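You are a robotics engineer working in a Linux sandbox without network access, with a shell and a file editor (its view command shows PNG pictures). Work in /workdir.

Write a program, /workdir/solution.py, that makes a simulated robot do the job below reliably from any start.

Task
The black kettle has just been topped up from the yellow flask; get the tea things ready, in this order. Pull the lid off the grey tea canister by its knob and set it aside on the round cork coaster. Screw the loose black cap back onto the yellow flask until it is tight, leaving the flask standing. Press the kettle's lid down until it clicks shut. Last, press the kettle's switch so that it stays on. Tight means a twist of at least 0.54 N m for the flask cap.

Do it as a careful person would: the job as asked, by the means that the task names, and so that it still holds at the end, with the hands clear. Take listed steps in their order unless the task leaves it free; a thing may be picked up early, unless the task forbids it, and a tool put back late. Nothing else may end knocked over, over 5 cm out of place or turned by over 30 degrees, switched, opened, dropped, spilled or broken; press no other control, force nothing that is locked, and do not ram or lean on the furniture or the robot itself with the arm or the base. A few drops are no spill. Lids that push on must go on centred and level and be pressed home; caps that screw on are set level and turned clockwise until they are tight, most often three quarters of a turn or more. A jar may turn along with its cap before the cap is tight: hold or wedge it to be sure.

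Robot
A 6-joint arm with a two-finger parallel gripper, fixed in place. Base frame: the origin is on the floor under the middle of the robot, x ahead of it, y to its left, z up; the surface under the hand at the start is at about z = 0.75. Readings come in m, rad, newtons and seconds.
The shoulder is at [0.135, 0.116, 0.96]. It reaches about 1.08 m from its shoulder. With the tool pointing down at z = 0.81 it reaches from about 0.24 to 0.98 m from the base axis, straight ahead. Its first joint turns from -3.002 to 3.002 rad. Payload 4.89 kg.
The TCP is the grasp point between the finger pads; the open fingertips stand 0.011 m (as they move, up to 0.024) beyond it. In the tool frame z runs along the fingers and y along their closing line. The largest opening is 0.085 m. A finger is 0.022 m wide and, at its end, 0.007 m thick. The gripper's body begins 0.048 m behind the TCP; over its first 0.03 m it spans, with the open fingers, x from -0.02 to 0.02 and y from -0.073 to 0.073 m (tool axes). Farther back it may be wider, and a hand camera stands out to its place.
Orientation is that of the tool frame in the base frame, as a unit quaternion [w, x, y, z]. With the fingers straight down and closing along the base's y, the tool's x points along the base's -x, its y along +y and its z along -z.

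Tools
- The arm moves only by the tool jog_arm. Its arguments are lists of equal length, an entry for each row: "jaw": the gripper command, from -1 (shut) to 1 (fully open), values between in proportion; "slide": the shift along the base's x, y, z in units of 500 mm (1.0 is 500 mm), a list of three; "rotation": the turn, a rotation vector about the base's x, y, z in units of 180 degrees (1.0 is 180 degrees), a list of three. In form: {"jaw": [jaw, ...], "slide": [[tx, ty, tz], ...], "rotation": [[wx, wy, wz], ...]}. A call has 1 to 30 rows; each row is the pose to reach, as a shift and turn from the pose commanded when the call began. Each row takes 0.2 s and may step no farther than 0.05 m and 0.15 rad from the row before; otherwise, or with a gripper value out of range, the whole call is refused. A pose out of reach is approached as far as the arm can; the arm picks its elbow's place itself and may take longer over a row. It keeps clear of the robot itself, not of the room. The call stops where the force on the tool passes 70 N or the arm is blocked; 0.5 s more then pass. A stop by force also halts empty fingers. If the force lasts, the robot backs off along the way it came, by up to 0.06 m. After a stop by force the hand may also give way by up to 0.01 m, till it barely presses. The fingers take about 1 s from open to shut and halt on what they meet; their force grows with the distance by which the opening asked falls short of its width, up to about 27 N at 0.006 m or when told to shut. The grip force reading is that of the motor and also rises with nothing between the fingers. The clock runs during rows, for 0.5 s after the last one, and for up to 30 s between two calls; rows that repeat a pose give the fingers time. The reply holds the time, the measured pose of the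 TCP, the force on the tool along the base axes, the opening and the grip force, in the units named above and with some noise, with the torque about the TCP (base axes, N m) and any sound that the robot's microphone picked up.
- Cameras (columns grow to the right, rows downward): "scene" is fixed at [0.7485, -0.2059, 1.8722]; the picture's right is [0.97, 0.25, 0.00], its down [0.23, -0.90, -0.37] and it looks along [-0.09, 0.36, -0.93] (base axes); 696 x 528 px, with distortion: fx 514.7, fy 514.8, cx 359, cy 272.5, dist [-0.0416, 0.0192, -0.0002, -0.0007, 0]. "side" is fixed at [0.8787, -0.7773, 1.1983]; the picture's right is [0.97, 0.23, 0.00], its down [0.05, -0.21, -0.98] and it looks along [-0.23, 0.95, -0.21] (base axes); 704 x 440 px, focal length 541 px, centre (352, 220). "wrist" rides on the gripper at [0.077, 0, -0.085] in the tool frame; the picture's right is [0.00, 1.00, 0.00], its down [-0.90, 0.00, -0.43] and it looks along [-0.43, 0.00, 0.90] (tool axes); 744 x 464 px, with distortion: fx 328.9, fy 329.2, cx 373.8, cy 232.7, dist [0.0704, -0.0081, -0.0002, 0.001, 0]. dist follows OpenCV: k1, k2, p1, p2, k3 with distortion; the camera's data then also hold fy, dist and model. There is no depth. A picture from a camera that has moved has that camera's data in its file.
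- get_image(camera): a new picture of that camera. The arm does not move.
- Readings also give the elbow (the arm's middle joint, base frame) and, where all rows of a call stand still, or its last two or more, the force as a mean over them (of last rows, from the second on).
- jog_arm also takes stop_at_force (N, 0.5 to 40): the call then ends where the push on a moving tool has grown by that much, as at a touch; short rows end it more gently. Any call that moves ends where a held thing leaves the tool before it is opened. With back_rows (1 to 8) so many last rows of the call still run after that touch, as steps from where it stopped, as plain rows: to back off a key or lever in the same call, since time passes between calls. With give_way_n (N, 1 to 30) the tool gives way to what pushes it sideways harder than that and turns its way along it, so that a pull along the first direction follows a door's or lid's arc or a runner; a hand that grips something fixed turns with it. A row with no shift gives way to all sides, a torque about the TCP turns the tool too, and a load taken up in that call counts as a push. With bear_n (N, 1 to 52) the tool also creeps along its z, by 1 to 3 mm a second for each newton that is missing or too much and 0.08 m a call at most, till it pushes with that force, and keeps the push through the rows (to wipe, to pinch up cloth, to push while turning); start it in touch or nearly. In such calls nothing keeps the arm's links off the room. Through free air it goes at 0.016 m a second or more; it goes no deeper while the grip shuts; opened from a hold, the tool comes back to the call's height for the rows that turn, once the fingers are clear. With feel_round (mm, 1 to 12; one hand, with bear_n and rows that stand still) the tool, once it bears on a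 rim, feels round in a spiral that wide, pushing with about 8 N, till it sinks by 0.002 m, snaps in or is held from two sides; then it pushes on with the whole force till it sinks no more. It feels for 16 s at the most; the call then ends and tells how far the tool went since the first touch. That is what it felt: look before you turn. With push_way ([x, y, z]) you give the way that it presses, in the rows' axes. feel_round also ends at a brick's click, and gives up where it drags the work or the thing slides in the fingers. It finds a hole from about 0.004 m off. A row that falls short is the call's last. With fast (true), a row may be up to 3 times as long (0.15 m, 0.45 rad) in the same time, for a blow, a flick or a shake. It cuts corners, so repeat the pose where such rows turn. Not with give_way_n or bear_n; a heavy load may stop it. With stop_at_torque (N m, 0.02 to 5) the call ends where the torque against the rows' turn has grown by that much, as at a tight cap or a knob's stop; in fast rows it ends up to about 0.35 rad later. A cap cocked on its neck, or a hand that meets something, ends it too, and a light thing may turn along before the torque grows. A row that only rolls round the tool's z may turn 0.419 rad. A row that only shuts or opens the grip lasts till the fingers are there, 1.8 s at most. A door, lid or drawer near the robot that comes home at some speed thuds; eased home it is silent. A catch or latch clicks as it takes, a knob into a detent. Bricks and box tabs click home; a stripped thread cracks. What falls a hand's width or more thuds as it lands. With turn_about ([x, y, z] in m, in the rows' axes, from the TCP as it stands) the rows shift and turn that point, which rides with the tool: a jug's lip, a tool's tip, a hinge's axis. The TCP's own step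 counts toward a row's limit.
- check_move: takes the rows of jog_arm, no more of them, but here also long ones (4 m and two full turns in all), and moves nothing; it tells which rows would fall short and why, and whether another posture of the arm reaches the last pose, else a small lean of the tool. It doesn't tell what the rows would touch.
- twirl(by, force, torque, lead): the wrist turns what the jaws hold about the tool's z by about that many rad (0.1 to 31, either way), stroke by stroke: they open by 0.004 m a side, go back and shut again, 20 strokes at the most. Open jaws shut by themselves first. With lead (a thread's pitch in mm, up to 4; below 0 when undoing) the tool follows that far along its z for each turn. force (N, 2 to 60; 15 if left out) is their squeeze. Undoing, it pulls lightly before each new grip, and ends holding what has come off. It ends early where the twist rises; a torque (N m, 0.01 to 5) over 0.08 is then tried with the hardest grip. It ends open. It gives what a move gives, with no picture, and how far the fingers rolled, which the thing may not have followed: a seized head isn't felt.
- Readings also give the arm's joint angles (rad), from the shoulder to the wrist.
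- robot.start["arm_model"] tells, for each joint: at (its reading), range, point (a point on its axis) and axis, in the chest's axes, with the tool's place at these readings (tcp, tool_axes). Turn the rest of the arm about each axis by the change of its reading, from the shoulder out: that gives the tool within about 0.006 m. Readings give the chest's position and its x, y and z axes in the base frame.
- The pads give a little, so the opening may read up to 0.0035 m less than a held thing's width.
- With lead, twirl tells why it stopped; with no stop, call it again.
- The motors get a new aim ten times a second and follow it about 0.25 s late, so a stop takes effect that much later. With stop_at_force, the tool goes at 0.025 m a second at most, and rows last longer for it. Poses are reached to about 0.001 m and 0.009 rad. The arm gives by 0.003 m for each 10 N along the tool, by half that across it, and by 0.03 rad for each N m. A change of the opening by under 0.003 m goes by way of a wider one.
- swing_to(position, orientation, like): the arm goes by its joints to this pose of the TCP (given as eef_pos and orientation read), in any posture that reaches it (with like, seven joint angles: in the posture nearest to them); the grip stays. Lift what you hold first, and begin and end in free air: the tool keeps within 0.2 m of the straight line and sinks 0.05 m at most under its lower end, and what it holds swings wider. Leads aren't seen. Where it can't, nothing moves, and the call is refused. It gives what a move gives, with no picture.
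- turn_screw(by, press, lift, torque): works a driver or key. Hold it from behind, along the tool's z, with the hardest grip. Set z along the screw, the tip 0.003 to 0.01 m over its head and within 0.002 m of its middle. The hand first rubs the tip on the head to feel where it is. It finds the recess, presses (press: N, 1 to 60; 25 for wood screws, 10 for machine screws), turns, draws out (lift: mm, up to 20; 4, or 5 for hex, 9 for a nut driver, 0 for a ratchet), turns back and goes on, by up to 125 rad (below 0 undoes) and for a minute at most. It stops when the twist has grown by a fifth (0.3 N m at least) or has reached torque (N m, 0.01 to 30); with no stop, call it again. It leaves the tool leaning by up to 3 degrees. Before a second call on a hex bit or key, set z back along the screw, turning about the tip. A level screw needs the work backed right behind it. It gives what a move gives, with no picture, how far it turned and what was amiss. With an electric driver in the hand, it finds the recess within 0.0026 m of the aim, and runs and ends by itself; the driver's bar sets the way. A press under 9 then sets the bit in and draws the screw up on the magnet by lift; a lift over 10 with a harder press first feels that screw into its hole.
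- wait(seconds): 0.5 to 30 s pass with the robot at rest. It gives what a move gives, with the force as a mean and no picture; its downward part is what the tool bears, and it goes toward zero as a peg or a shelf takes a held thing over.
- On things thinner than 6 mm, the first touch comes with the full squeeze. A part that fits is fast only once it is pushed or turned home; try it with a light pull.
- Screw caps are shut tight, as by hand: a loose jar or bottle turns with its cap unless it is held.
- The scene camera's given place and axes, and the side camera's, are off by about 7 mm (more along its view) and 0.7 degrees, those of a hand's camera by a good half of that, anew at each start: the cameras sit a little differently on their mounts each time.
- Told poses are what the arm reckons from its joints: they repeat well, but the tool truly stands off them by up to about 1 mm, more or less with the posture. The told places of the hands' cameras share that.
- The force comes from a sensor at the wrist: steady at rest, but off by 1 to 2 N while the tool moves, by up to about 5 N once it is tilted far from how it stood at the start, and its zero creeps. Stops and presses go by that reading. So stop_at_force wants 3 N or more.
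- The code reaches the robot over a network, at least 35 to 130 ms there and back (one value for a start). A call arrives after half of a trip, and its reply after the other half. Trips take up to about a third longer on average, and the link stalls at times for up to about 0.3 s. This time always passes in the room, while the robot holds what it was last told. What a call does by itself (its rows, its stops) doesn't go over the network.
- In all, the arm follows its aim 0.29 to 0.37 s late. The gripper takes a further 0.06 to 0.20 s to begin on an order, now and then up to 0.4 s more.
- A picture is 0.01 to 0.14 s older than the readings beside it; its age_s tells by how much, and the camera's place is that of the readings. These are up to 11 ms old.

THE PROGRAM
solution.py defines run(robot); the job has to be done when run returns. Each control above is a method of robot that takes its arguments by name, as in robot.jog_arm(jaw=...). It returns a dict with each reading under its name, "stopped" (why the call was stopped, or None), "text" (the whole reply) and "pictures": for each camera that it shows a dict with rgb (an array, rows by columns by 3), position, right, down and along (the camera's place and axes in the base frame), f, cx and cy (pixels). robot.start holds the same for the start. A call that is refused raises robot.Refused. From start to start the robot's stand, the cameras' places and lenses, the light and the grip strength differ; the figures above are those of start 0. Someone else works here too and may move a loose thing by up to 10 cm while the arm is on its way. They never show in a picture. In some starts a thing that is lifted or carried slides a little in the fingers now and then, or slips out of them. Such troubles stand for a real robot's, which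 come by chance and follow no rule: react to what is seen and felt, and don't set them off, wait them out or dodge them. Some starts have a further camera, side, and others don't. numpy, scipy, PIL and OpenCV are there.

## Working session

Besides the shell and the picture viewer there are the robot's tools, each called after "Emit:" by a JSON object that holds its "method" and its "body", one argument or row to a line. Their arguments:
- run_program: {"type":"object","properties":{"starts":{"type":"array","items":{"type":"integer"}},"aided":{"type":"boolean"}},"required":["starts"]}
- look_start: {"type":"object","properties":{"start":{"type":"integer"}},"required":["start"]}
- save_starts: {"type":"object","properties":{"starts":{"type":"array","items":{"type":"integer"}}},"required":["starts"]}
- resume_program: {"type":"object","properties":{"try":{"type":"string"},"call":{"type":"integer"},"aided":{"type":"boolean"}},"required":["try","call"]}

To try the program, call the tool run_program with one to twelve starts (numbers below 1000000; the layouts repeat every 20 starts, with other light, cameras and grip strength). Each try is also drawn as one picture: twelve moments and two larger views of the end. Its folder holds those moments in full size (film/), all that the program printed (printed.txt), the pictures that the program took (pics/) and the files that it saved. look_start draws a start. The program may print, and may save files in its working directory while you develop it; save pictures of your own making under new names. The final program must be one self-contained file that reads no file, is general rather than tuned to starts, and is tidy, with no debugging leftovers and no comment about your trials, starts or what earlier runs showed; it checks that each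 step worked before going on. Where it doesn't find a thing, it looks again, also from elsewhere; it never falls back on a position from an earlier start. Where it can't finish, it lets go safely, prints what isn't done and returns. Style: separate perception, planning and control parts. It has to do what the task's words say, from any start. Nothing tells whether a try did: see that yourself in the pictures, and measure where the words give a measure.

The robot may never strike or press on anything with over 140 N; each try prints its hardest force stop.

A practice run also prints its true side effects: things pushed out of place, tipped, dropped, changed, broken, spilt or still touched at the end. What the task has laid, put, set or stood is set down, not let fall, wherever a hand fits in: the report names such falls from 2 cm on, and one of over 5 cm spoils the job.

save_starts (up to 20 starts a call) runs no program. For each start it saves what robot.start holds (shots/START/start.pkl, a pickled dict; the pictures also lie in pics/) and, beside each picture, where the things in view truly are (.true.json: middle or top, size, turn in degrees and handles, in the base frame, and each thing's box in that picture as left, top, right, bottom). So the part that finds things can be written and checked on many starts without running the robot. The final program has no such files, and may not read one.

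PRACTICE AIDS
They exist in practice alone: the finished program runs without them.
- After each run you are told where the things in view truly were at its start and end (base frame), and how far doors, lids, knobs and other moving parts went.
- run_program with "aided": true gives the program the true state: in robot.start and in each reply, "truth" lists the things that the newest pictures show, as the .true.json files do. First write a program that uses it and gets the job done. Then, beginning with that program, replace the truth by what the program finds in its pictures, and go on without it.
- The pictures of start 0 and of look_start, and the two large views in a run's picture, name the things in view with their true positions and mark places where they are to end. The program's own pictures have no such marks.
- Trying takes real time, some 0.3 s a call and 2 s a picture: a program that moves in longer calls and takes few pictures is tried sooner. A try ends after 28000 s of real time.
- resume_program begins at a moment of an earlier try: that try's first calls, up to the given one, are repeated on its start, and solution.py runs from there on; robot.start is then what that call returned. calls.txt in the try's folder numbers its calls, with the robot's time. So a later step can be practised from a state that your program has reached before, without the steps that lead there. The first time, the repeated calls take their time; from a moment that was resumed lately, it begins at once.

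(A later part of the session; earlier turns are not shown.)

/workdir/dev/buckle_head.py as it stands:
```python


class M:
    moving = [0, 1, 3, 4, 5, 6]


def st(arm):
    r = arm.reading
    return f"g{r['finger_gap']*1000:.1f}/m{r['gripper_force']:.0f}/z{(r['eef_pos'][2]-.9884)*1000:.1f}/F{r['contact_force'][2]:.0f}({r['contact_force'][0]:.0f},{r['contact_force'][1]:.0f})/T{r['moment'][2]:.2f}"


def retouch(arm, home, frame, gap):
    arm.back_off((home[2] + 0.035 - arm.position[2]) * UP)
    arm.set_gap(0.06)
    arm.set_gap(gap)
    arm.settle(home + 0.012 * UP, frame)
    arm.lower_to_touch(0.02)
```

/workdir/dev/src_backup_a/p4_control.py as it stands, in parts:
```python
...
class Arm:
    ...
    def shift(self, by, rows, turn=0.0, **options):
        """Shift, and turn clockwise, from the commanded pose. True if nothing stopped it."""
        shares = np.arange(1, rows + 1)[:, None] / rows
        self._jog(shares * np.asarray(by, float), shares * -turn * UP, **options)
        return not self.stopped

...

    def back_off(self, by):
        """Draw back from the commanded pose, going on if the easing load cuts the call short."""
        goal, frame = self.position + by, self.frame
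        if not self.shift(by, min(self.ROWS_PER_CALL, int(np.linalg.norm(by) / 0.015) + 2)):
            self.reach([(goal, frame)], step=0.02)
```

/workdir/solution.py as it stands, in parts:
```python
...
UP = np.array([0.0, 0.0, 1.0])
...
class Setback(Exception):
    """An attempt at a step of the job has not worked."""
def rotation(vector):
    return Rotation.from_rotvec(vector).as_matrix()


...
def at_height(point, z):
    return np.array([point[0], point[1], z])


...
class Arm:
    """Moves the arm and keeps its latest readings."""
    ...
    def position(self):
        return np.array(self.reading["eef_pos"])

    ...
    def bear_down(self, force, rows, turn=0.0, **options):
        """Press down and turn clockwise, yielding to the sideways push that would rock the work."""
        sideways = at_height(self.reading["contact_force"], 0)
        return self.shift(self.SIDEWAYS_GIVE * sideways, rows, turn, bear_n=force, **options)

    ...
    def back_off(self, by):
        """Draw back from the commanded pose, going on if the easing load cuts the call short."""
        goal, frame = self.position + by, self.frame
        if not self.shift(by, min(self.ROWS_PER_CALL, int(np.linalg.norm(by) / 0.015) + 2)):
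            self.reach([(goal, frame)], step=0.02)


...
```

```bash
cd /workdir && cp solution.py dev/solution_v2_debug.py && cat runs/044_start1017/calls.txt | sed -n 60,70p | cut -c1-200; cat src/p[1-4]*.py dev/buckle_head.py > solution.py && cat >> solution.py <<'E'


def run(robot):
    arm = Arm(robot, M)
    arm.opening = 0.031
    home, frame = arm.position, arm.frame
    for k in range(30):
        gap = (0.031, 0.024, 0.031, 0.036)[k % 4] if k else 0.031
        if k:
            retouch(arm, home, frame, gap)
        out = [st(arm)]
        for push in (15, 25, 35, 44, 52, 52):
            arm.bear_down(push, 3)
            out.append(st(arm))
            if arm.position[2] < 0.9884 - 0.004:
                break
        print(k, gap, f"t{arm.reading['time']:.0f}", *out)
    arm.back_off(0.05 * UP)
E
```

```text
60 125.1 s jog_arm
61 126.8 s jog_arm
62 128.5 s jog_arm
63 128.5 s get_image
64 133.1 s jog_arm
65 134.2 s jog_arm
66 136.5 s jog_arm
67 138.7 s jog_arm
68 140.6 s jog_arm
69 142.6 s jog_arm
70 143.8 s jog_arm
```

Emit:
{"method": "resume_program", "body": {
  "try": "044_start1017",
  "call": 66
}}

```text
start 1017: the program ran to its end; ended at 699 s after 368 calls; force stops 0; side effects: none; picture: runs/045_start1017/film.png
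truly, at the start (base frame, m): canister middle [0.9, -0.08, 0.817], turned -90.0 degrees; yellow flask middle [0.6, -0.08, 0.856], turned -90.0 degrees; kettle lid middle [0.585, 0.33, 1.022], turned to 82.0 degrees (shut 0.0, open 82.0); kettle switch middle [0.588, 0.233, 0.788], turned to 0.0 degrees (shut 0.0, open 14.0)
truly, at the end (base frame, m): canister middle [0.9, -0.08, 0.817], turned -90.0 degrees; yellow flask middle [0.6, -0.081, 0.856], turned -97.0 degrees; kettle lid middle [0.585, 0.33, 1.022], turned to 82.0 degrees (shut 0.0, open 82.0); kettle switch middle [0.588, 0.233, 0.788], turned to 0.0 degrees (shut 0.0, open 14.0); flask cap middle [0.6, -0.081, 0.954], turned 12.0 degrees; mug middle [0.48, 0.09, 0.797], turned -70.0 degrees; teaspoon middle [0.6, 0.17, 0.757], turned 2.0 degrees
truly, parts that move: kettle lid turns from 0 (shut) to 82 (open) degrees: 82 at the start, 82 to 82 on the way, 82 at the end; kettle switch turns from 0 (shut) to 14 (open) degrees: 0 at the start, 0 to 0 on the way, 0 at the end
2/F1(0,0)/T0.01 g36.8/m2/z-0.3/F13(-2,2)/T0.01 g37.6/m4/z-0.6/F24(-2,1)/T0.01 g38.0/m8/z-0.8/F36(-3,1)/T0.01 g38.8/m10/z-0.9/F42(-2,0)/T0.02 g38.8/m12/z-1.0/F52(-4,1)/T0.01 g38.8/m12/z-1.0/F52(-4,1)/T0.00
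20 0.031 t526 g31.2/m0/z0.7/F1(0,0)/T0.02 g31.6/m1/z0.3/F13(-2,0)/T0.00 g32.4/m3/z-0.1/F26(-2,1)/T0.03 g32.0/m5/z-0.2/F35(-4,1)/T0.03 g33.2/m7/z-0.4/F43(-3,1)/T0.02 g33.6/m10/z-0.5/F51(-1,2)/T0.00 g33.6/m10/z-0.5/F50(-1,2)/T0.00
21 0.024 t543 g24.0/m0/z1.2/F1(-0,1)/T0.01 g24.4/m1/z0.8/F15(-2,1)/T0.02 g24.8/m2/z0.6/F25(-2,2)/T0.00 g25.6/m4/z0.4/F34(-3,2)/T0.01 g25.2/m6/z0.3/F45(-5,2)/T0.01 g26.0/m7/z0.2/F51(-4,2)/T0.01 g26.0/m8/z0.2/F52(-0,2)/T0.00
22 0.031 t564 g31.2/m0/z0.7/F1(0,0)/T0.01 g31.6/m1/z0.2/F16(-3,1)/T0.00 g32.4/m3/z0.0/F25(-4,1)/T0.02 g32.4/m6/z-0.1/F33(-4,1)/T0.00 g33.2/m8/z-0.4/F45(-3,0)/T0.01 g34.0/m11/z-0.5/F52(-2,2)/T0.01 g34.0/m11/z-0.5/F52(-2,1)/T-0.01
23 0.036 t584 g36.4/m0/z0.1/F0(0,1)/T0.01 g35.2/m2/z-0.4/F16(-2,-1)/T0.00 g37.2/m5/z-0.8/F23(-4,-0)/T0.01 g40.0/m9/z-1.8/F33(-1,-0)/T0.01 g39.6/m12/z-1.7/F44(-3,0)/T0.00 g41.2/m16/z-2.2/F52(-2,0)/T0.00 g41.2/m17/z-2.2/F52(-2,0)/T0.00
24 0.031 t603 g31.6/m0/z0.7/F1(0,1)/T0.01 g32.0/m2/z-0.1/F14(-1,-2)/T0.02 g33.2/m5/z-0.5/F24(-1,-0)/T0.00 g33.2/m8/z-1.0/F36(-3,1)/T0.01 g34.4/m12/z-1.3/F45(-3,1)/T0.01 g35.6/m14/z-1.2/F51(-4,1)/T0.00 g35.6/m14/z-1.2/F50(-2,0)/T0.01
25 0.024 t622 g24.0/m0/z1.4/F1(0,1)/T0.00 g24.4/m2/z0.9/F16(-3,1)/T-0.01 g24.8/m2/z0.7/F24(-3,0)/T0.00 g25.6/m5/z0.5/F34(-4,1)/T0.02 g25.6/m7/z0.4/F44(-3,0)/T0.00 g26.0/m8/z0.3/F51(-3,-0)/T0.01 g25.6/m8/z0.4/F51(-1,-1)/T0.00
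26 0.031 t640 g31.2/m0/z0.6/F1(0,0)/T0.00 g32.0/m2/z0.1/F16(-3,2)/T0.02 g32.4/m4/z0.0/F24(-2,1)/T0.01 g32.4/m6/z-0.1/F36(-3,1)/T-0.01 g33.6/m9/z-0.3/F44(-3,1)/T0.01 g34.0/m11/z-0.5/F53(-3,2)/T0.01 g34.0/m10/z-0.5/F53(-1,2)/T0.00
27 0.036 t659 g36.4/m0/z0.3/F0(0,0)/T0.00 g36.8/m5/z-0.3/F16(-3,2)/T-0.01 g36.8/m5/z-0.5/F24(-1,0)/T0.00 g37.6/m7/z-0.7/F35(-3,1)/T-0.01 g38.8/m10/z-0.8/F44(-2,0)/T-0.01 g38.8/m12/z-0.9/F51(-3,2)/T-0.01 g38.4/m12/z-0.8/F50(1,2)/T-0.01
28 0.031 t678 g31.2/m0/z0.9/F0(-0,0)/T0.01 g32.0/m2/z0.3/F17(-3,1)/T0.01 g32.0/m3/z0.2/F24(-2,1)/T0.01 g32.0/m6/z0.1/F33(-4,2)/T0.01 g32.8/m8/z-0.2/F44(-3,0)/T0.01 g34.0/m11/z-0.5/F53(-4,1)/T0.02 g34.0/m11/z-0.5/F53(-2,1)/T0.03
29 0.024 t696 g24.4/m0/z1.2/F1(0,0)/T0.01 g24.4/m1/z0.8/F13(-3,2)/T0.01 g25.6/m4/z0.0/F22(-3,-1)/T0.00 g26.4/m6/z-0.3/F33(-2,-1)/T0.01 g26.0/m9/z-0.3/F45(-3,1)/T0.00 g26.8/m10/z-0.5/F51(-2,2)/T0.00 g27.2/m11/z-0.6/F52(-2,1)/T0.00
```

```bash
cd /workdir && sed -E 's#/m[0-9]+##g; s#/T-?[0-9.]+##g' runs/045_start1017/printed.txt
```

```text
0 0.031 t146 g31.6/z0.7/F1(0,-0) g23.2/z1.1/F16(-2,-4) g32.8/z-0.7/F25(-2,-1) g32.4/z-0.8/F35(-2,-1) g34.4/z-1.2/F44(-3,0) g35.2/z-1.5/F50(-4,0) g35.6/z-1.5/F51(-3,1)
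1 0.024 t167 g24.0/z1.3/F1(-0,0) g24.0/z0.9/F15(-3,1) g24.8/z0.7/F25(-3,1) g25.6/z0.5/F33(-4,0) g25.2/z0.5/F42(-1,0) g26.0/z0.3/F51(-2,1) g26.0/z0.3/F51(-2,1)
2 0.031 t185 g31.2/z0.7/F1(0,-0) g31.6/z0.2/F16(-3,0) g32.4/z0.0/F24(-4,1) g32.0/z-0.1/F34(-3,0) g32.8/z-0.3/F42(-3,-0) g33.2/z-0.4/F54(-2,1) g33.2/z-0.4/F51(-1,1)
3 0.036 t204 g35.6/z0.3/F1(-0,-0) g36.8/z-0.6/F16(-2,1) g37.2/z-0.8/F24(-1,0) g38.0/z-1.1/F34(-3,0) g38.4/z-0.9/F43(-5,0) g39.6/z-1.2/F51(-1,0) g39.2/z-1.2/F53(-3,0)
4 0.031 t222 g30.8/z0.8/F1(0,0) g31.2/z0.4/F14(-2,0) g32.0/z-0.2/F25(-2,0) g32.8/z-0.4/F33(-2,1) g33.6/z-0.6/F44(-4,1) g33.2/z-0.6/F51(-1,2) g33.6/z-0.7/F51(-1,1)
5 0.024 t241 g23.6/z1.6/F1(0,-0) g24.0/z1.2/F13(-2,1) g24.8/z0.5/F25(-4,2) g25.6/z0.3/F38(-5,2) g25.6/z0.3/F44(-1,1) g25.6/z0.2/F51(-4,0) g25.6/z0.2/F50(-1,0)
6 0.031 t262 g31.2/z0.8/F1(-0,0) g32.0/z0.2/F16(-3,1) g32.4/z0.0/F25(-2,0) g32.4/z-0.1/F34(-3,2) g32.8/z-0.3/F42(-3,0) g34.0/z-0.3/F52(-3,1) g33.2/z-0.2/F53(-1,-0)
7 0.036 t280 g36.4/z0.3/F1(0,1) g36.8/z-0.2/F14(-3,1) g38.0/z-0.7/F24(-2,1) g39.6/z-1.7/F35(-1,2) g39.6/z-1.5/F42(-2,1) g40.8/z-1.9/F50(-2,2) g40.8/z-1.9/F51(-2,2)
8 0.031 t299 g31.6/z0.7/F1(-1,0) g32.0/z0.3/F14(-3,1) g34.8/z-1.1/F21(-1,0) g33.6/z-1.1/F31(-3,1) g34.8/z-1.4/F44(-2,0) g36.4/z-1.8/F52(-3,1) g36.0/z-1.7/F52(-3,1)
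9 0.024 t317 g24.0/z1.2/F0(0,-0) g24.4/z0.8/F16(-2,1) g24.8/z0.5/F24(-2,0) g25.6/z0.3/F34(-3,1) g25.2/z0.3/F45(-2,2) g26.0/z0.1/F51(-2,2) g26.0/z0.1/F51(-2,2)
10 0.031 t337 g31.2/z0.8/F1(0,0) g32.0/z0.2/F17(-3,1) g32.4/z0.0/F25(-2,-0) g32.4/z-0.1/F34(-3,1) g33.2/z-0.3/F42(-2,1) g34.0/z-0.4/F52(-2,2) g34.4/z-0.4/F54(-2,2)
11 0.036 t356 g36.0/z0.3/F1(0,-0) g36.8/z-0.3/F16(-2,1) g37.6/z-0.6/F24(-2,1) g38.0/z-0.8/F34(-3,-0) g38.8/z-1.0/F44(-3,1) g38.8/z-1.1/F51(-2,2) g38.8/z-1.1/F51(-2,1)
12 0.031 t376 g31.2/z0.7/F1(-0,0) g30.0/z0.1/F16(-2,-2) g31.2/z-0.3/F24(-2,-0) g34.4/z-0.8/F33(-3,-1) g34.0/z-0.8/F43(-2,-0) g35.2/z-1.2/F51(-3,0) g35.6/z-1.3/F53(-3,1)
13 0.024 t395 g24.0/z1.3/F1(0,0) g24.8/z0.8/F16(-2,0) g24.4/z0.2/F24(-3,-2) g25.2/z-0.1/F33(-1,-1) g27.2/z-0.4/F44(-3,0) g26.8/z-0.4/F54(-3,0) g26.8/z-0.4/F53(-2,0)
14 0.031 t414 g30.8/z0.7/F2(-0,-0) g31.2/z0.2/F13(-3,1) g32.0/z0.0/F24(-2,0) g32.4/z-0.1/F35(-3,1) g33.2/z-0.4/F45(-5,1) g34.0/z-0.5/F51(-3,1) g33.2/z-0.4/F53(0,0)
15 0.036 t433 g36.8/z0.3/F1(0,0) g34.0/z0.0/F14(-2,-2) g34.4/z-0.3/F24(-3,-0) g35.6/z-0.6/F36(-2,0) g38.4/z-1.2/F43(-3,-1) g40.4/z-1.7/F51(-4,1) g40.4/z-1.7/F51(-2,-1)
16 0.031 t453 g30.8/z0.6/F2(-0,1) g31.6/z0.2/F16(-1,-0) g32.4/z0.0/F24(-2,0) g32.4/z-0.2/F36(-5,0) g33.2/z-0.3/F42(-1,1) g33.2/z-0.4/F54(-4,1) g34.0/z-0.5/F52(0,2)
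17 0.024 t470 g23.6/z1.1/F1(0,0) g24.0/z0.8/F14(-2,1) g24.4/z0.7/F25(-5,2) g25.2/z0.5/F34(-3,2) g26.0/z0.2/F41(-2,2) g26.4/z0.0/F53(-4,0) g26.0/z0.1/F53(-0,0)
18 0.031 t489 g31.2/z0.7/F1(1,0) g31.6/z0.3/F14(-2,1) g32.4/z0.1/F25(-3,1) g32.4/z0.0/F34(-3,1) g33.2/z-0.2/F44(-2,0) g34.4/z-0.6/F54(-4,0) g34.0/z-0.5/F51(-2,-0)
19 0.036 t507 g36.0/z0.2/F1(0,0) g36.8/z-0.3/F13(-2,2) g37.6/z-0.6/F24(-2,1) g38.0/z-0.8/F36(-3,1) g38.8/z-0.9/F42(-2,0) g38.8/z-1.0/F52(-4,1) g38.8/z-1.0/F52(-4,1)
20 0.031 t526 g31.2/z0.7/F1(0,0) g31.6/z0.3/F13(-2,0) g32.4/z-0.1/F26(-2,1) g32.0/z-0.2/F35(-4,1) g33.2/z-0.4/F43(-3,1) g33.6/z-0.5/F51(-1,2) g33.6/z-0.5/F50(-1,2)
21 0.024 t543 g24.0/z1.2/F1(-0,1) g24.4/z0.8/F15(-2,1) g24.8/z0.6/F25(-2,2) g25.6/z0.4/F34(-3,2) g25.2/z0.3/F45(-5,2) g26.0/z0.2/F51(-4,2) g26.0/z0.2/F52(-0,2)
22 0.031 t564 g31.2/z0.7/F1(0,0) g31.6/z0.2/F16(-3,1) g32.4/z0.0/F25(-4,1) g32.4/z-0.1/F33(-4,1) g33.2/z-0.4/F45(-3,0) g34.0/z-0.5/F52(-2,2) g34.0/z-0.5/F52(-2,1)
23 0.036 t584 g36.4/z0.1/F0(0,1) g35.2/z-0.4/F16(-2,-1) g37.2/z-0.8/F23(-4,-0) g40.0/z-1.8/F33(-1,-0) g39.6/z-1.7/F44(-3,0) g41.2/z-2.2/F52(-2,0) g41.2/z-2.2/F52(-2,0)
24 0.031 t603 g31.6/z0.7/F1(0,1) g32.0/z-0.1/F14(-1,-2) g33.2/z-0.5/F24(-1,-0) g33.2/z-1.0/F36(-3,1) g34.4/z-1.3/F45(-3,1) g35.6/z-1.2/F51(-4,1) g35.6/z-1.2/F50(-2,0)
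25 0.024 t622 g24.0/z1.4/F1(0,1) g24.4/z0.9/F16(-3,1) g24.8/z0.7/F24(-3,0) g25.6/z0.5/F34(-4,1) g25.6/z0.4/F44(-3,0) g26.0/z0.3/F51(-3,-0) g25.6/z0.4/F51(-1,-1)
26 0.031 t640 g31.2/z0.6/F1(0,0) g32.0/z0.1/F16(-3,2) g32.4/z0.0/F24(-2,1) g32.4/z-0.1/F36(-3,1) g33.6/z-0.3/F44(-3,1) g34.0/z-0.5/F53(-3,2) g34.0/z-0.5/F53(-1,2)
27 0.036 t659 g36.4/z0.3/F0(0,0) g36.8/z-0.3/F16(-3,2) g36.8/z-0.5/F24(-1,0) g37.6/z-0.7/F35(-3,1) g38.8/z-0.8/F44(-2,0) g38.8/z-0.9/F51(-3,2) g38.4/z-0.8/F50(1,2)
28 0.031 t678 g31.2/z0.9/F0(-0,0) g32.0/z0.3/F17(-3,1) g32.0/z0.2/F24(-2,1) g32.0/z0.1/F33(-4,2) g32.8/z-0.2/F44(-3,0) g34.0/z-0.5/F53(-4,1) g34.0/z-0.5/F53(-2,1)
29 0.024 t696 g24.4/z1.2/F1(0,0) g24.4/z0.8/F13(-3,2) g25.6/z0.0/F22(-3,-1) g26.4/z-0.3/F33(-2,-1) g26.0/z-0.3/F45(-3,1) g26.8/z-0.5/F51(-2,2) g27.2/z-0.6/F52(-2,1)
```

```bash
cd /workdir && cat src/p[1-4]*.py dev/buckle_head.py > solution.py && cat >> solution.py <<'E'


def run(robot):
    arm = Arm(robot, M)
    arm.opening = 0.031
    home, frame = arm.position, arm.frame
    for k in range(60):
        gap = (0.031, 0.027)[k % 2]
        if k:
            retouch(arm, home, frame, gap)
        out = [st(arm)]
        for push, rows in ((52, 3), (52, 3), (52, 3)):
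            arm.bear_down(push, rows)
            out.append(st(arm))
            if arm.position[2] < 0.9884 - 0.004:
                break
        print(k, gap, f"t{arm.reading['time']:.0f}", *out)
    arm.back_off(0.05 * UP)
E
```

```text
(no output)
```

Emit:
{"method": "resume_program", "body": {
  "try": "044_start1017",
  "call": 66
}}

```text
start 1017: the program crashed; ended at 584 s after 284 calls; force stops 0; side effects: none; picture: runs/046_start1017/film.png
truly, at the start (base frame, m): canister middle [0.9, -0.08, 0.817], turned -90.0 degrees; yellow flask middle [0.6, -0.08, 0.856], turned -90.0 degrees; kettle lid middle [0.585, 0.33, 1.022], turned to 82.0 degrees (shut 0.0, open 82.0); kettle switch middle [0.588, 0.233, 0.788], turned to 0.0 degrees (shut 0.0, open 14.0)
truly, at the end (base frame, m): canister middle [0.9, -0.08, 0.817], turned -90.0 degrees; yellow flask middle [0.601, -0.082, 0.856], turned -97.0 degrees; kettle lid middle [0.585, 0.33, 1.022], turned to 82.0 degrees (shut 0.0, open 82.0); kettle switch middle [0.588, 0.233, 0.788], turned to 0.0 degrees (shut 0.0, open 14.0); flask cap middle [0.601, -0.082, 0.954], turned 13.0 degrees; mug middle [0.48, 0.09, 0.797], turned -70.0 degrees; teaspoon middle [0.6, 0.17, 0.757], turned 2.0 degrees; kettle middle [0.564, 0.33, 0.864], turned 0.0 degrees; cleaning cloth middle [0.898, 0.137, 0.755], its own corners [[0.804, 0.028, 0.753], [1.013, 0.038, 0.757], [0.92, 0.171, 0.759], [0.784, 0.233, 0.755]], 88% lying open
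truly, parts that move: kettle lid turns from 0 (shut) to 82 (open) degrees: 82 at the start, 82 to 82 on the way, 82 at the end; kettle switch turns from 0 (shut) to 14 (open) degrees: 0 at the start, 0 to 0 on the way, 0 at the end
g33.2/m10/z-0.4/F51(-4,-0)/T0.02
19 0.027 t419 g27.6/m0/z0.9/F1(-0,-0)/T0.01 g28.4/m7/z0.2/F38(-6,1)/T0.01 g29.6/m10/z-0.1/F52(-5,0)/T0.03 g29.6/m9/z-0.1/F51(-3,1)/T0.02
20 0.031 t433 g30.8/m0/z0.8/F1(-0,-0)/T0.01 g32.8/m7/z-0.4/F39(-4,0)/T0.02 g33.2/m11/z-0.6/F52(-6,2)/T0.01 g33.2/m10/z-0.6/F51(-2,1)/T0.01
21 0.027 t448 g26.8/m0/z1.0/F1(0,1)/T0.01 g28.0/m6/z0.1/F38(-4,1)/T0.01 g29.2/m9/z-0.2/F51(-6,1)/T0.01 g29.6/m9/z-0.2/F53(-4,1)/T0.02
22 0.031 t463 g31.2/m0/z0.8/F2(-0,0)/T0.01 g32.8/m7/z-0.2/F38(-5,1)/T0.02 g33.2/m11/z-0.4/F52(-6,3)/T0.00 g34.0/m10/z-0.5/F52(-2,2)/T0.03
23 0.027 t478 g26.8/m0/z1.1/F2(0,1)/T0.01 g28.4/m5/z0.4/F38(-7,2)/T0.02 g29.6/m9/z0.0/F52(-4,1)/T0.02 g29.6/m9/z0.0/F52(-4,1)/T0.03
24 0.031 t492 g31.2/m0/z0.9/F2(-0,1)/T0.01 g32.4/m7/z-0.1/F39(-6,0)/T0.01 g33.6/m10/z-0.5/F52(-6,3)/T0.04 g33.6/m10/z-0.5/F50(-4,1)/T0.03
25 0.027 t505 g26.8/m0/z1.0/F1(1,0)/T0.01 g28.8/m6/z0.0/F38(-6,2)/T0.02 g29.6/m9/z-0.2/F52(-6,1)/T0.00 g29.6/m9/z-0.2/F52(-5,1)/T0.03
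26 0.031 t520 g31.2/m0/z0.8/F1(0,1)/T0.01 g36.8/m9/z-1.3/F35(-6,0)/T-0.02 g35.2/m12/z-1.2/F48(-4,-0)/T-0.01 g34.8/m13/z-1.2/F51(-3,2)/T0.01
27 0.027 t537 g27.2/m0/z1.0/F1(-0,1)/T0.01 g31.6/m8/z-0.8/F37(-3,1)/T0.01 g30.0/m11/z-0.6/F51(-4,2)/T0.00 g30.0/m10/z-0.6/F52(-4,1)/T0.00
28 0.031 t551 g30.8/m0/z0.9/F0(0,1)/T0.00 g32.0/m6/z0.1/F38(-4,1)/T0.01 g33.6/m10/z-0.3/F51(-6,2)/T0.02 g34.0/m10/z-0.3/F53(-4,1)/T0.02
29 0.027 t566 g27.2/m0/z1.1/F1(0,0)/T0.00 g26.8/m6/z0.1/F38(-4,2)/T0.01 g28.0/m1/z-0.2/F47(-2,1)/T0.01 g28.8/m12/z-0.5/F54(-5,1)/T0.01
30 0.031 t581 g31.6/m0/z0.7/F1(0,1)/T0.02 g33.6/m7/z-0.6/F38(-5,2)/T-0.02 g75.6/m7/z-22.4/F13(0,0)/T0.01
Traceback (most recent call last):
  File "solution.py", line 927, in run
    retouch(arm, home, frame, gap)
    ~~~~~~~^^^^^^^^^^^^^^^^^^^^^^^
  File "solution.py", line 913, in retouch
    arm.back_off((home[2] + 0.035 - arm.position[2]) * UP)
    ~~~~~~~~~~~~^^^^^^^^^^^^^^^^^^^^^^^^^^^^^^^^^^^^^^^^^^
  File "solution.py", line 898, in back_off
    self.reach([(goal, frame)], step=0.02)
    ~~~~~~~~~~^^^^^^^^^^^^^^^^^^^^^^^^^^^^
  File "solution.py", line 881, in reach
    raise Setback(f"the arm {self.stopped.split(';')[0] if self.stopped else 'fell short'}")
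<run_path>.Setback: the arm stopped in row 3: the held thing left the tool
```

```bash
cd /workdir && sed -E 's#/m[0-9]+##g; s#/T-?[0-9.]+##g' runs/046_start1017/printed.txt
```

```text
0 0.031 t141 g31.6/z0.7/F1(0,-0) g32.4/z-0.1/F39(-6,2) g33.2/z-0.4/F52(-7,1) g33.6/z-0.4/F51(-2,1)
1 0.027 t156 g27.2/z0.9/F1(-0,0) g28.4/z0.2/F40(-5,1) g29.2/z0.0/F52(-6,0) g29.2/z0.0/F51(-2,0)
2 0.031 t170 g31.2/z0.7/F1(-1,-0) g32.8/z-0.2/F39(-6,2) g33.6/z-0.5/F51(-4,1) g33.6/z-0.5/F52(-3,1)
3 0.027 t185 g26.4/z1.0/F1(-0,0) g28.8/z0.1/F38(-4,0) g29.2/z-0.1/F52(-6,2) g29.2/z-0.1/F51(-2,1)
4 0.031 t199 g31.6/z0.7/F1(-0,-0) g32.0/z0.0/F40(-6,2) g34.8/z-1.0/F51(-3,0) g34.8/z-1.1/F51(-4,0)
5 0.027 t215 g27.2/z1.1/F1(-0,-0) g28.4/z0.2/F40(-5,2) g29.6/z-0.1/F52(-4,-0) g29.6/z-0.1/F51(-2,1)
6 0.031 t230 g31.2/z0.9/F1(0,0) g32.4/z-0.2/F39(-6,1) g33.6/z-0.5/F52(-7,1) g33.6/z-0.5/F52(-3,1)
7 0.027 t244 g27.6/z1.1/F1(-0,-0) g27.6/z0.4/F38(-6,2) g29.2/z0.0/F51(-4,0) g29.6/z-0.1/F51(-3,0)
8 0.031 t258 g31.2/z0.7/F1(0,0) g32.4/z-0.2/F40(-7,2) g33.2/z-0.3/F51(-4,1) g33.2/z-0.3/F51(-4,1)
9 0.027 t272 g26.8/z1.1/F1(0,0) g28.4/z0.4/F39(-6,2) g29.6/z0.1/F55(-7,2) g29.6/z-0.4/F51(-4,1)
10 0.031 t287 g31.2/z0.7/F1(-0,0) g32.8/z-0.2/F36(-4,1) g33.6/z-0.4/F52(-6,3) g33.6/z-0.4/F51(-2,2)
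11 0.027 t301 g26.8/z0.9/F1(0,-0) g28.4/z0.2/F38(-6,2) g29.2/z-0.1/F52(-5,2) g29.6/z0.0/F51(-3,1)
12 0.031 t316 g31.2/z0.5/F1(0,-0) g32.0/z-0.1/F39(-5,1) g34.4/z-1.0/F52(-5,2) g34.8/z-1.0/F53(-6,1)
13 0.027 t332 g26.8/z1.0/F2(0,1) g28.4/z0.2/F39(-4,1) g29.6/z-0.1/F51(-5,1) g29.6/z-0.1/F52(-1,2)
14 0.031 t347 g31.2/z0.7/F1(-0,0) g32.4/z-0.1/F36(-4,-0) g34.0/z-0.5/F51(-5,2) g34.0/z-0.6/F51(-4,1)
15 0.027 t361 g26.8/z1.1/F1(0,0) g28.4/z0.2/F38(-6,1) g29.6/z-0.1/F50(-5,1) g29.6/z-0.1/F51(-4,1)
16 0.031 t375 g31.2/z0.6/F1(-0,-0) g30.8/z0.1/F39(-3,2) g34.0/z-0.4/F53(-7,4) g34.0/z-0.4/F51(-3,1)
17 0.027 t390 g26.8/z1.0/F1(-0,0) g28.4/z0.4/F41(-7,2) g29.6/z0.1/F51(-4,2) g29.6/z0.1/F52(-2,1)
18 0.031 t405 g31.6/z0.9/F1(-0,0) g33.6/z-0.2/F38(-4,1) g33.2/z-0.4/F52(-6,1) g33.2/z-0.4/F51(-4,-0)
19 0.027 t419 g27.6/z0.9/F1(-0,-0) g28.4/z0.2/F38(-6,1) g29.6/z-0.1/F52(-5,0) g29.6/z-0.1/F51(-3,1)
20 0.031 t433 g30.8/z0.8/F1(-0,-0) g32.8/z-0.4/F39(-4,0) g33.2/z-0.6/F52(-6,2) g33.2/z-0.6/F51(-2,1)
21 0.027 t448 g26.8/z1.0/F1(0,1) g28.0/z0.1/F38(-4,1) g29.2/z-0.2/F51(-6,1) g29.6/z-0.2/F53(-4,1)
22 0.031 t463 g31.2/z0.8/F2(-0,0) g32.8/z-0.2/F38(-5,1) g33.2/z-0.4/F52(-6,3) g34.0/z-0.5/F52(-2,2)
23 0.027 t478 g26.8/z1.1/F2(0,1) g28.4/z0.4/F38(-7,2) g29.6/z0.0/F52(-4,1) g29.6/z0.0/F52(-4,1)
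24 0.031 t492 g31.2/z0.9/F2(-0,1) g32.4/z-0.1/F39(-6,0) g33.6/z-0.5/F52(-6,3) g33.6/z-0.5/F50(-4,1)
25 0.027 t505 g26.8/z1.0/F1(1,0) g28.8/z0.0/F38(-6,2) g29.6/z-0.2/F52(-6,1) g29.6/z-0.2/F52(-5,1)
26 0.031 t520 g31.2/z0.8/F1(0,1) g36.8/z-1.3/F35(-6,0) g35.2/z-1.2/F48(-4,-0) g34.8/z-1.2/F51(-3,2)
27 0.027 t537 g27.2/z1.0/F1(-0,1) g31.6/z-0.8/F37(-3,1) g30.0/z-0.6/F51(-4,2) g30.0/z-0.6/F52(-4,1)
28 0.031 t551 g30.8/z0.9/F0(0,1) g32.0/z0.1/F38(-4,1) g33.6/z-0.3/F51(-6,2) g34.0/z-0.3/F53(-4,1)
29 0.027 t566 g27.2/z1.1/F1(0,0) g26.8/z0.1/F38(-4,2) g28.0/z-0.2/F47(-2,1) g28.8/z-0.5/F54(-5,1)
30 0.031 t581 g31.6/z0.7/F1(0,1) g33.6/z-0.6/F38(-5,2) g75.6/z-22.4/F13(0,0)
Traceback (most recent call last):
  File "solution.py", line 927, in run
    retouch(arm, home, frame, gap)
    ~~~~~~~^^^^^^^^^^^^^^^^^^^^^^^
  File "solution.py", line 913, in retouch
    arm.back_off((home[2] + 0.035 - arm.position[2]) * UP)
    ~~~~~~~~~~~~^^^^^^^^^^^^^^^^^^^^^^^^^^^^^^^^^^^^^^^^^^
  File "solution.py", line 898, in back_off
    self.reach([(goal, frame)], step=0.02)
    ~~~~~~~~~~^^^^^^^^^^^^^^^^^^^^^^^^^^^^
  File "solution.py", line 881, in reach
    raise Setback(f"the arm {self.stopped.split(';')[0] if self.stopped else 'fell short'}")
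<run_path>.Setback: the arm stopped in row 3: the held thing left the tool
```

```bash
cd /workdir && python3 - <<'E'
p='src/p4_control.py'
s=open(p).read()
old=s[s.index("    def back_off(self, by):"):]
new='''    def back_off(self, by):
        """Draw back from the commanded pose, going on if the easing load cuts the call short."""
        goal = self.position + by
        for _ in range(4):
            if self.shift(by, min(self.ROWS_PER_CALL, int(np.linalg.norm(by) / 0.015) + 2)):
                return
            by = goal - self.position
        raise Setback("the arm cannot draw back")


'''
print(repr(old[-80:]))
s=s.replace(old,new)
open(p,'w').write(s)
E
cat src/p[1-4]*.py dev/buckle_head.py > solution.py && cat >> solution.py <<'E'


def run(robot):
    arm = Arm(robot, M)
    arm.opening = 0.031
    home, frame = arm.position, arm.frame
    variants = [(0.031, 0.0), (0.031, 0.07), (0.018, 0.0), (0.036, 0.07), (0.031, -0.07)]
    for k in range(30):
        gap, lean = variants[k % len(variants)]
        fr = frame @ rotation([0, lean, 0])
        edge = np.array([-0.011 * np.sign(lean), 0, 0.0234])
        spot = at_height(home - fr @ edge, home[2])
        retouch(arm, spot, fr, gap)
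        z0 = arm.position[2]
        out = []
        for push in (15, 20, 25, 25, 30, 30, 35, 44, 52):
            arm.bear_down(push, 3)
            r = arm.reading
            out.append(f"{r['finger_gap']*1000:.1f}/{(r['eef_pos'][2]-z0)*1000:.1f}")
            if arm.position[2] < z0 - 0.004:
                break
        print(gap, lean, f"t{arm.reading['time']:.0f}", *out, st(arm), arm.reading['moment'])
    arm.back_off(0.05 * UP)
E
```

```text
'g.norm(by) / 0.015) + 2)):\n            self.reach([(goal, frame)], step=0.02)\n\n\n'
```

Emit:
{"method": "resume_program", "body": {
  "try": "044_start1017",
  "call": 66
}}

```text
start 1017: the program ran to its end; ended at 830 s after 463 calls; force stops 0; side effects: none; picture: runs/047_start1017/film.png
truly, at the start (base frame, m): canister middle [0.9, -0.08, 0.817], turned -90.0 degrees; yellow flask middle [0.6, -0.08, 0.856], turned -90.0 degrees; kettle lid middle [0.585, 0.33, 1.022], turned to 82.0 degrees (shut 0.0, open 82.0); kettle switch middle [0.588, 0.233, 0.788], turned to 0.0 degrees (shut 0.0, open 14.0)
truly, at the end (base frame, m): canister middle [0.9, -0.08, 0.817], turned -90.0 degrees; yellow flask middle [0.6, -0.08, 0.856], turned -97.0 degrees; kettle lid middle [0.585, 0.33, 1.022], turned to 82.0 degrees (shut 0.0, open 82.0); kettle switch middle [0.588, 0.233, 0.788], turned to 0.0 degrees (shut 0.0, open 14.0); flask cap middle [0.6, -0.08, 0.954], turned 12.0 degrees; mug middle [0.48, 0.09, 0.797], turned -70.0 degrees; teaspoon middle [0.6, 0.17, 0.757], turned 2.0 degrees
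truly, parts that move: kettle lid turns from 0 (shut) to 82 (open) degrees: 82 at the start, 82 to 82 on the way, 82 at the end; kettle switch turns from 0 (shut) to 14 (open) degrees: 0 at the start, 0 to 0 on the way, 0 at the end
-1.4 32.4/-1.5 33.2/-1.8 32.8/-1.7 34.0/-2.3 33.6/-2.2 33.2/-2.2 34.4/-2.5 36.0/-2.9 g36.0/m15/z-1.4/F52(-2,1)/T-0.02 [-0.12, 0.5, -0.02]
0.031 0.0 t504 31.2/-0.4 31.6/-0.5 32.0/-0.3 32.0/-0.3 32.4/-0.4 32.8/-0.4 32.4/-0.4 33.2/-0.7 34.0/-1.2 g34.0/m11/z-0.6/F52(-2,1)/T0.02 [0.07, 0.17, 0.02]
0.031 0.07 t528 31.6/-0.6 32.0/-0.8 32.4/-0.9 32.4/-0.9 31.6/-0.9 31.6/-0.9 32.0/-1.1 33.2/-1.7 33.2/-1.8 g33.2/m10/z-0.4/F51(-2,0)/T0.00 [-0.15, -0.37, 0.0]
0.018 0.0 t550 18.0/-0.4 18.0/-0.5 18.4/-0.8 18.4/-0.8 18.8/-0.9 18.8/-0.9 18.8/-1.0 19.6/-1.1 19.2/-1.1 g19.2/m5/z0.6/F53(-4,2)/T0.01 [-0.08, 0.25, 0.01]
0.036 0.07 t574 36.8/-0.3 37.6/-0.6 36.8/-0.8 36.8/-0.8 36.8/-0.9 37.2/-1.0 37.6/-1.2 38.8/-1.4 38.4/-1.4 g38.4/m11/z-0.7/F51(-2,2)/T-0.01 [-0.29, -0.36, -0.01]
0.031 -0.07 t596 31.2/-0.5 32.0/-0.8 32.4/-0.9 32.4/-0.9 32.0/-0.9 32.0/-0.9 32.4/-0.9 33.2/-1.2 33.2/-1.3 g33.2/m11/z0.1/F53(-2,1)/T-0.02 [-0.03, 0.57, -0.02]
0.031 0.0 t620 30.0/-0.7 30.8/-0.7 24.0/-0.1 32.8/-1.4 33.2/-1.5 33.2/-1.5 34.0/-1.7 34.8/-1.9 36.0/-2.2 g36.0/m14/z-1.4/F50(0,1)/T0.01 [0.05, 0.17, 0.01]
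0.031 0.07 t643 32.0/-0.5 26.0/-0.3 33.2/-1.6 33.2/-1.6 33.6/-1.8 33.6/-1.9 33.2/-1.8 34.4/-2.2 35.6/-2.5 g35.6/m14/z-1.2/F51(-1,1)/T0.00 [-0.16, -0.31, 0.0]
0.018 0.0 t666 18.0/-0.4 18.0/-0.5 18.4/-0.6 18.4/-0.6 18.4/-0.7 18.4/-0.7 18.8/-0.8 19.6/-0.9 18.8/-0.9 g18.8/m5/z0.5/F50(-1,2)/T0.00 [-0.07, 0.27, 0.0]
0.036 0.07 t688 38.0/-1.4 37.2/-1.4 37.6/-1.7 37.6/-1.7 38.8/-2.0 38.8/-2.0 39.2/-2.2 40.0/-2.5 41.2/-2.8 g41.2/m15/z-1.9/F51(-2,1)/T0.01 [-0.08, -0.4, 0.01]
0.031 -0.07 t712 31.2/-0.5 31.6/-0.4 32.0/-0.6 32.0/-0.5 32.8/-0.7 32.8/-0.7 32.4/-0.6 33.2/-0.9 33.2/-1.1 g33.2/m11/z0.2/F52(-3,1)/T0.02 [0.06, 0.45, 0.02]
0.031 0.0 t734 32.0/-0.5 32.8/-1.1 32.8/-1.3 32.8/-1.2 33.2/-1.4 33.6/-1.4 33.2/-1.4 34.4/-2.0 36.0/-2.4 g36.0/m15/z-1.6/F53(-4,1)/T0.02 [-0.04, 0.32, 0.02]
0.031 0.07 t757 31.2/-0.9 31.6/-1.0 32.0/-1.2 32.0/-1.2 32.8/-1.4 32.8/-1.4 32.8/-1.4 33.6/-1.7 33.2/-1.7 g33.2/m11/z-0.2/F54(-2,0)/T0.01 [-0.19, -0.37, 0.01]
0.018 0.0 t780 18.0/-0.4 18.4/-0.5 18.8/-0.5 18.8/-0.5 17.2/-0.9 19.2/-1.2 20.0/-1.4 20.8/-1.7 22.4/-2.1 g22.4/m11/z-0.8/F52(-3,0)/T0.01 [-0.04, 0.33, 0.01]
0.036 0.07 t804 36.8/-0.5 38.0/-1.6 38.0/-1.7 38.4/-1.8 39.2/-2.1 38.8/-2.0 38.4/-2.0 39.6/-2.3 41.2/-2.8 g41.2/m16/z-1.9/F52(-2,1)/T0.00 [-0.16, -0.37, 0.0]
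0.031 -0.07 t827 32.0/-0.6 30.8/-0.9 32.4/-1.2 32.4/-1.2 33.2/-1.5 33.2/-1.4 34.0/-1.7 35.2/-2.1 36.8/-2.5 g36.8/m15/z-1.2/F51(-4,1)/T0.02 [-0.03, 0.37, 0.02]
```

```bash
cd /workdir && sort -s -k1,2 runs/047_start1017/printed.txt
```

```text
0.018 0.0 t201 17.6/-0.3 18.0/-0.5 18.0/-0.4 18.0/-0.4 18.8/-0.5 18.4/-0.5 18.8/-0.6 19.2/-0.7 18.8/-0.7 g18.8/m5/z0.7/F51(-3,1)/T0.00 [0.19, 0.2, 0.0]
0.018 0.0 t322 18.0/-0.5 18.4/-0.5 18.4/-0.6 18.0/-0.6 18.4/-0.7 18.4/-0.7 18.8/-0.8 19.6/-0.9 19.2/-0.9 g19.2/m5/z0.5/F53(-2,1)/T-0.01 [0.05, 0.02, -0.01]
0.018 0.0 t438 18.4/-0.4 18.8/-0.5 18.8/-0.7 19.2/-0.7 19.2/-0.8 18.8/-0.8 19.6/-0.9 20.0/-1.0 19.2/-1.0 g19.2/m5/z0.5/F51(-2,2)/T0.19 [0.18, 0.2, 0.19]
0.018 0.0 t550 18.0/-0.4 18.0/-0.5 18.4/-0.8 18.4/-0.8 18.8/-0.9 18.8/-0.9 18.8/-1.0 19.6/-1.1 19.2/-1.1 g19.2/m5/z0.6/F53(-4,2)/T0.01 [-0.08, 0.25, 0.01]
0.018 0.0 t666 18.0/-0.4 18.0/-0.5 18.4/-0.6 18.4/-0.6 18.4/-0.7 18.4/-0.7 18.8/-0.8 19.6/-0.9 18.8/-0.9 g18.8/m5/z0.5/F50(-1,2)/T0.00 [-0.07, 0.27, 0.0]
0.018 0.0 t780 18.0/-0.4 18.4/-0.5 18.8/-0.5 18.8/-0.5 17.2/-0.9 19.2/-1.2 20.0/-1.4 20.8/-1.7 22.4/-2.1 g22.4/m11/z-0.8/F52(-3,0)/T0.01 [-0.04, 0.33, 0.01]
0.031 -0.07 t250 32.4/-0.9 32.8/-1.1 32.8/-1.3 32.8/-1.3 33.6/-1.8 33.6/-1.7 34.0/-1.8 34.0/-1.9 35.2/-2.2 g35.2/m14/z-1.0/F52(-3,1)/T-0.01 [0.05, 0.45, -0.01]
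0.031 -0.07 t368 31.6/-0.4 32.0/-0.6 32.4/-0.7 32.4/-0.8 32.0/-0.8 32.0/-0.8 32.4/-0.9 33.2/-1.4 34.0/-1.5 g34.0/m11/z-0.1/F52(-3,1)/T0.02 [0.1, 0.42, 0.02]
0.031 -0.07 t483 32.8/-1.4 32.4/-1.5 33.2/-1.8 32.8/-1.7 34.0/-2.3 33.6/-2.2 33.2/-2.2 34.4/-2.5 36.0/-2.9 g36.0/m15/z-1.4/F52(-2,1)/T-0.02 [-0.12, 0.5, -0.02]
0.031 -0.07 t596 31.2/-0.5 32.0/-0.8 32.4/-0.9 32.4/-0.9 32.0/-0.9 32.0/-0.9 32.4/-0.9 33.2/-1.2 33.2/-1.3 g33.2/m11/z0.1/F53(-2,1)/T-0.02 [-0.03, 0.57, -0.02]
0.031 -0.07 t712 31.2/-0.5 31.6/-0.4 32.0/-0.6 32.0/-0.5 32.8/-0.7 32.8/-0.7 32.4/-0.6 33.2/-0.9 33.2/-1.1 g33.2/m11/z0.2/F52(-3,1)/T0.02 [0.06, 0.45, 0.02]
0.031 -0.07 t827 32.0/-0.6 30.8/-0.9 32.4/-1.2 32.4/-1.2 33.2/-1.5 33.2/-1.4 34.0/-1.7 35.2/-2.1 36.8/-2.5 g36.8/m15/z-1.2/F51(-4,1)/T0.02 [-0.03, 0.37, 0.02]
0.031 0.0 t158 32.0/-0.4 31.6/-0.5 31.6/-0.5 32.0/-0.5 32.0/-0.6 32.4/-0.6 32.8/-0.7 32.8/-0.8 33.2/-0.9 g33.2/m10/z-0.2/F51(-1,2)/T0.01 [0.22, 0.24, 0.01]
0.031 0.0 t274 31.2/-0.5 32.0/-0.6 32.0/-0.7 32.0/-0.7 32.4/-0.8 32.8/-0.9 32.4/-0.9 33.6/-1.1 33.2/-1.1 g33.2/m11/z-0.3/F51(-1,2)/T0.02 [0.24, 0.25, 0.02]
0.031 0.0 t392 31.6/-0.4 31.6/-0.5 32.4/-0.7 32.4/-0.7 32.8/-0.8 32.0/-0.7 32.4/-0.8 33.2/-1.0 33.2/-1.3 g33.2/m10/z-0.5/F53(-2,2)/T0.00 [0.28, 0.2, 0.0]
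0.031 0.0 t504 31.2/-0.4 31.6/-0.5 32.0/-0.3 32.0/-0.3 32.4/-0.4 32.8/-0.4 32.4/-0.4 33.2/-0.7 34.0/-1.2 g34.0/m11/z-0.6/F52(-2,1)/T0.02 [0.07, 0.17, 0.02]
0.031 0.0 t620 30.0/-0.7 30.8/-0.7 24.0/-0.1 32.8/-1.4 33.2/-1.5 33.2/-1.5 34.0/-1.7 34.8/-1.9 36.0/-2.2 g36.0/m14/z-1.4/F50(0,1)/T0.01 [0.05, 0.17, 0.01]
0.031 0.0 t734 32.0/-0.5 32.8/-1.1 32.8/-1.3 32.8/-1.2 33.2/-1.4 33.6/-1.4 33.2/-1.4 34.4/-2.0 36.0/-2.4 g36.0/m15/z-1.6/F53(-4,1)/T0.02 [-0.04, 0.32, 0.02]
0.031 0.07 t179 31.6/-0.7 32.0/-0.9 32.8/-1.2 32.8/-1.2 31.6/-1.1 32.0/-1.1 32.4/-1.2 33.2/-1.5 34.0/-1.7 g34.0/m10/z-0.3/F51(-3,0)/T-0.01 [0.07, -0.44, -0.01]
0.031 0.07 t297 31.6/-0.8 41.2/-3.4 32.8/-1.6 32.8/-1.6 33.6/-1.9 33.2/-1.8 33.6/-2.0 34.4/-2.2 35.6/-2.6 g35.6/m14/z-1.1/F51(-2,1)/T0.00 [-0.07, -0.39, 0.0]
0.031 0.07 t415 32.0/-0.3 31.6/-1.1 33.2/-1.6 33.6/-1.7 32.8/-1.7 32.8/-1.7 33.6/-2.0 34.8/-2.4 36.4/-2.9 g36.4/m16/z-1.6/F52(-3,1)/T0.01 [-0.07, -0.43, 0.01]
0.031 0.07 t528 31.6/-0.6 32.0/-0.8 32.4/-0.9 32.4/-0.9 31.6/-0.9 31.6/-0.9 32.0/-1.1 33.2/-1.7 33.2/-1.8 g33.2/m10/z-0.4/F51(-2,0)/T0.00 [-0.15, -0.37, 0.0]
0.031 0.07 t643 32.0/-0.5 26.0/-0.3 33.2/-1.6 33.2/-1.6 33.6/-1.8 33.6/-1.9 33.2/-1.8 34.4/-2.2 35.6/-2.5 g35.6/m14/z-1.2/F51(-1,1)/T0.00 [-0.16, -0.31, 0.0]
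0.031 0.07 t757 31.2/-0.9 31.6/-1.0 32.0/-1.2 32.0/-1.2 32.8/-1.4 32.8/-1.4 32.8/-1.4 33.6/-1.7 33.2/-1.7 g33.2/m11/z-0.2/F54(-2,0)/T0.01 [-0.19, -0.37, 0.01]
0.036 0.07 t226 37.6/-1.2 37.6/-1.5 38.0/-1.7 38.0/-1.7 38.8/-2.1 38.8/-2.1 39.6/-2.4 39.2/-2.4 42.0/-3.0 g42.0/m19/z-2.2/F54(-3,0)/T0.00 [0.05, -0.41, 0.0]
0.036 0.07 t346 36.8/-0.9 36.8/-1.1 37.2/-1.2 37.6/-1.3 37.6/-1.4 37.6/-1.3 38.4/-1.5 38.8/-1.7 39.2/-2.0 g39.2/m12/z-0.8/F54(-2,0)/T0.02 [0.04, -0.39, 0.02]
0.036 0.07 t460 36.8/-1.1 37.2/-1.2 38.0/-1.4 38.0/-1.5 37.2/-1.4 37.2/-1.4 38.0/-1.7 39.2/-2.0 39.2/-2.1 g39.2/m13/z-1.0/F54(-3,1)/T0.00 [-0.08, -0.5, 0.0]
0.036 0.07 t574 36.8/-0.3 37.6/-0.6 36.8/-0.8 36.8/-0.8 36.8/-0.9 37.2/-1.0 37.6/-1.2 38.8/-1.4 38.4/-1.4 g38.4/m11/z-0.7/F51(-2,2)/T-0.01 [-0.29, -0.36, -0.01]
0.036 0.07 t688 38.0/-1.4 37.2/-1.4 37.6/-1.7 37.6/-1.7 38.8/-2.0 38.8/-2.0 39.2/-2.2 40.0/-2.5 41.2/-2.8 g41.2/m15/z-1.9/F51(-2,1)/T0.01 [-0.08, -0.4, 0.01]
0.036 0.07 t804 36.8/-0.5 38.0/-1.6 38.0/-1.7 38.4/-1.8 39.2/-2.1 38.8/-2.0 38.4/-2.0 39.6/-2.3 41.2/-2.8 g41.2/m16/z-1.9/F52(-2,1)/T0.00 [-0.16, -0.37, 0.0]
```

```bash
cd /workdir && cat src/p[1-4]*.py dev/buckle_head.py > solution.py && cat >> solution.py <<'E'


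def run(robot):
    arm = Arm(robot, M)
    arm.opening = 0.031
    home, frame = arm.position, arm.frame
    variants = [(0.031, 0.031), (0.026, 0.026), (0.021, 0.021), (0.033, 0.0295), (0.034, 0.028)]
    for k in range(40):
        gap, tight = variants[k % len(variants)]
        retouch(arm, home, frame, gap)
        z0 = arm.position[2]
        out = []
        arm.opening = tight
        for push, rows, turn in [(52, 8, 0), (52, 3, 0)] + [(52, 2, 0.07)] * 6:
            arm.bear_down(push, rows, turn)
            r = arm.reading
            out.append(f"{r['finger_gap']*1000:.0f}/{(r['eef_pos'][2]-z0)*1000:.1f}" + (f"/{arm.twist:.2f}" if turn else f"/m{r['gripper_force']:.0f}"))
            if arm.position[2] < z0 - 0.004:
                break
        print(gap, tight, *out)
    arm.back_off(0.05 * UP)
E
```

```text
(no output)
```

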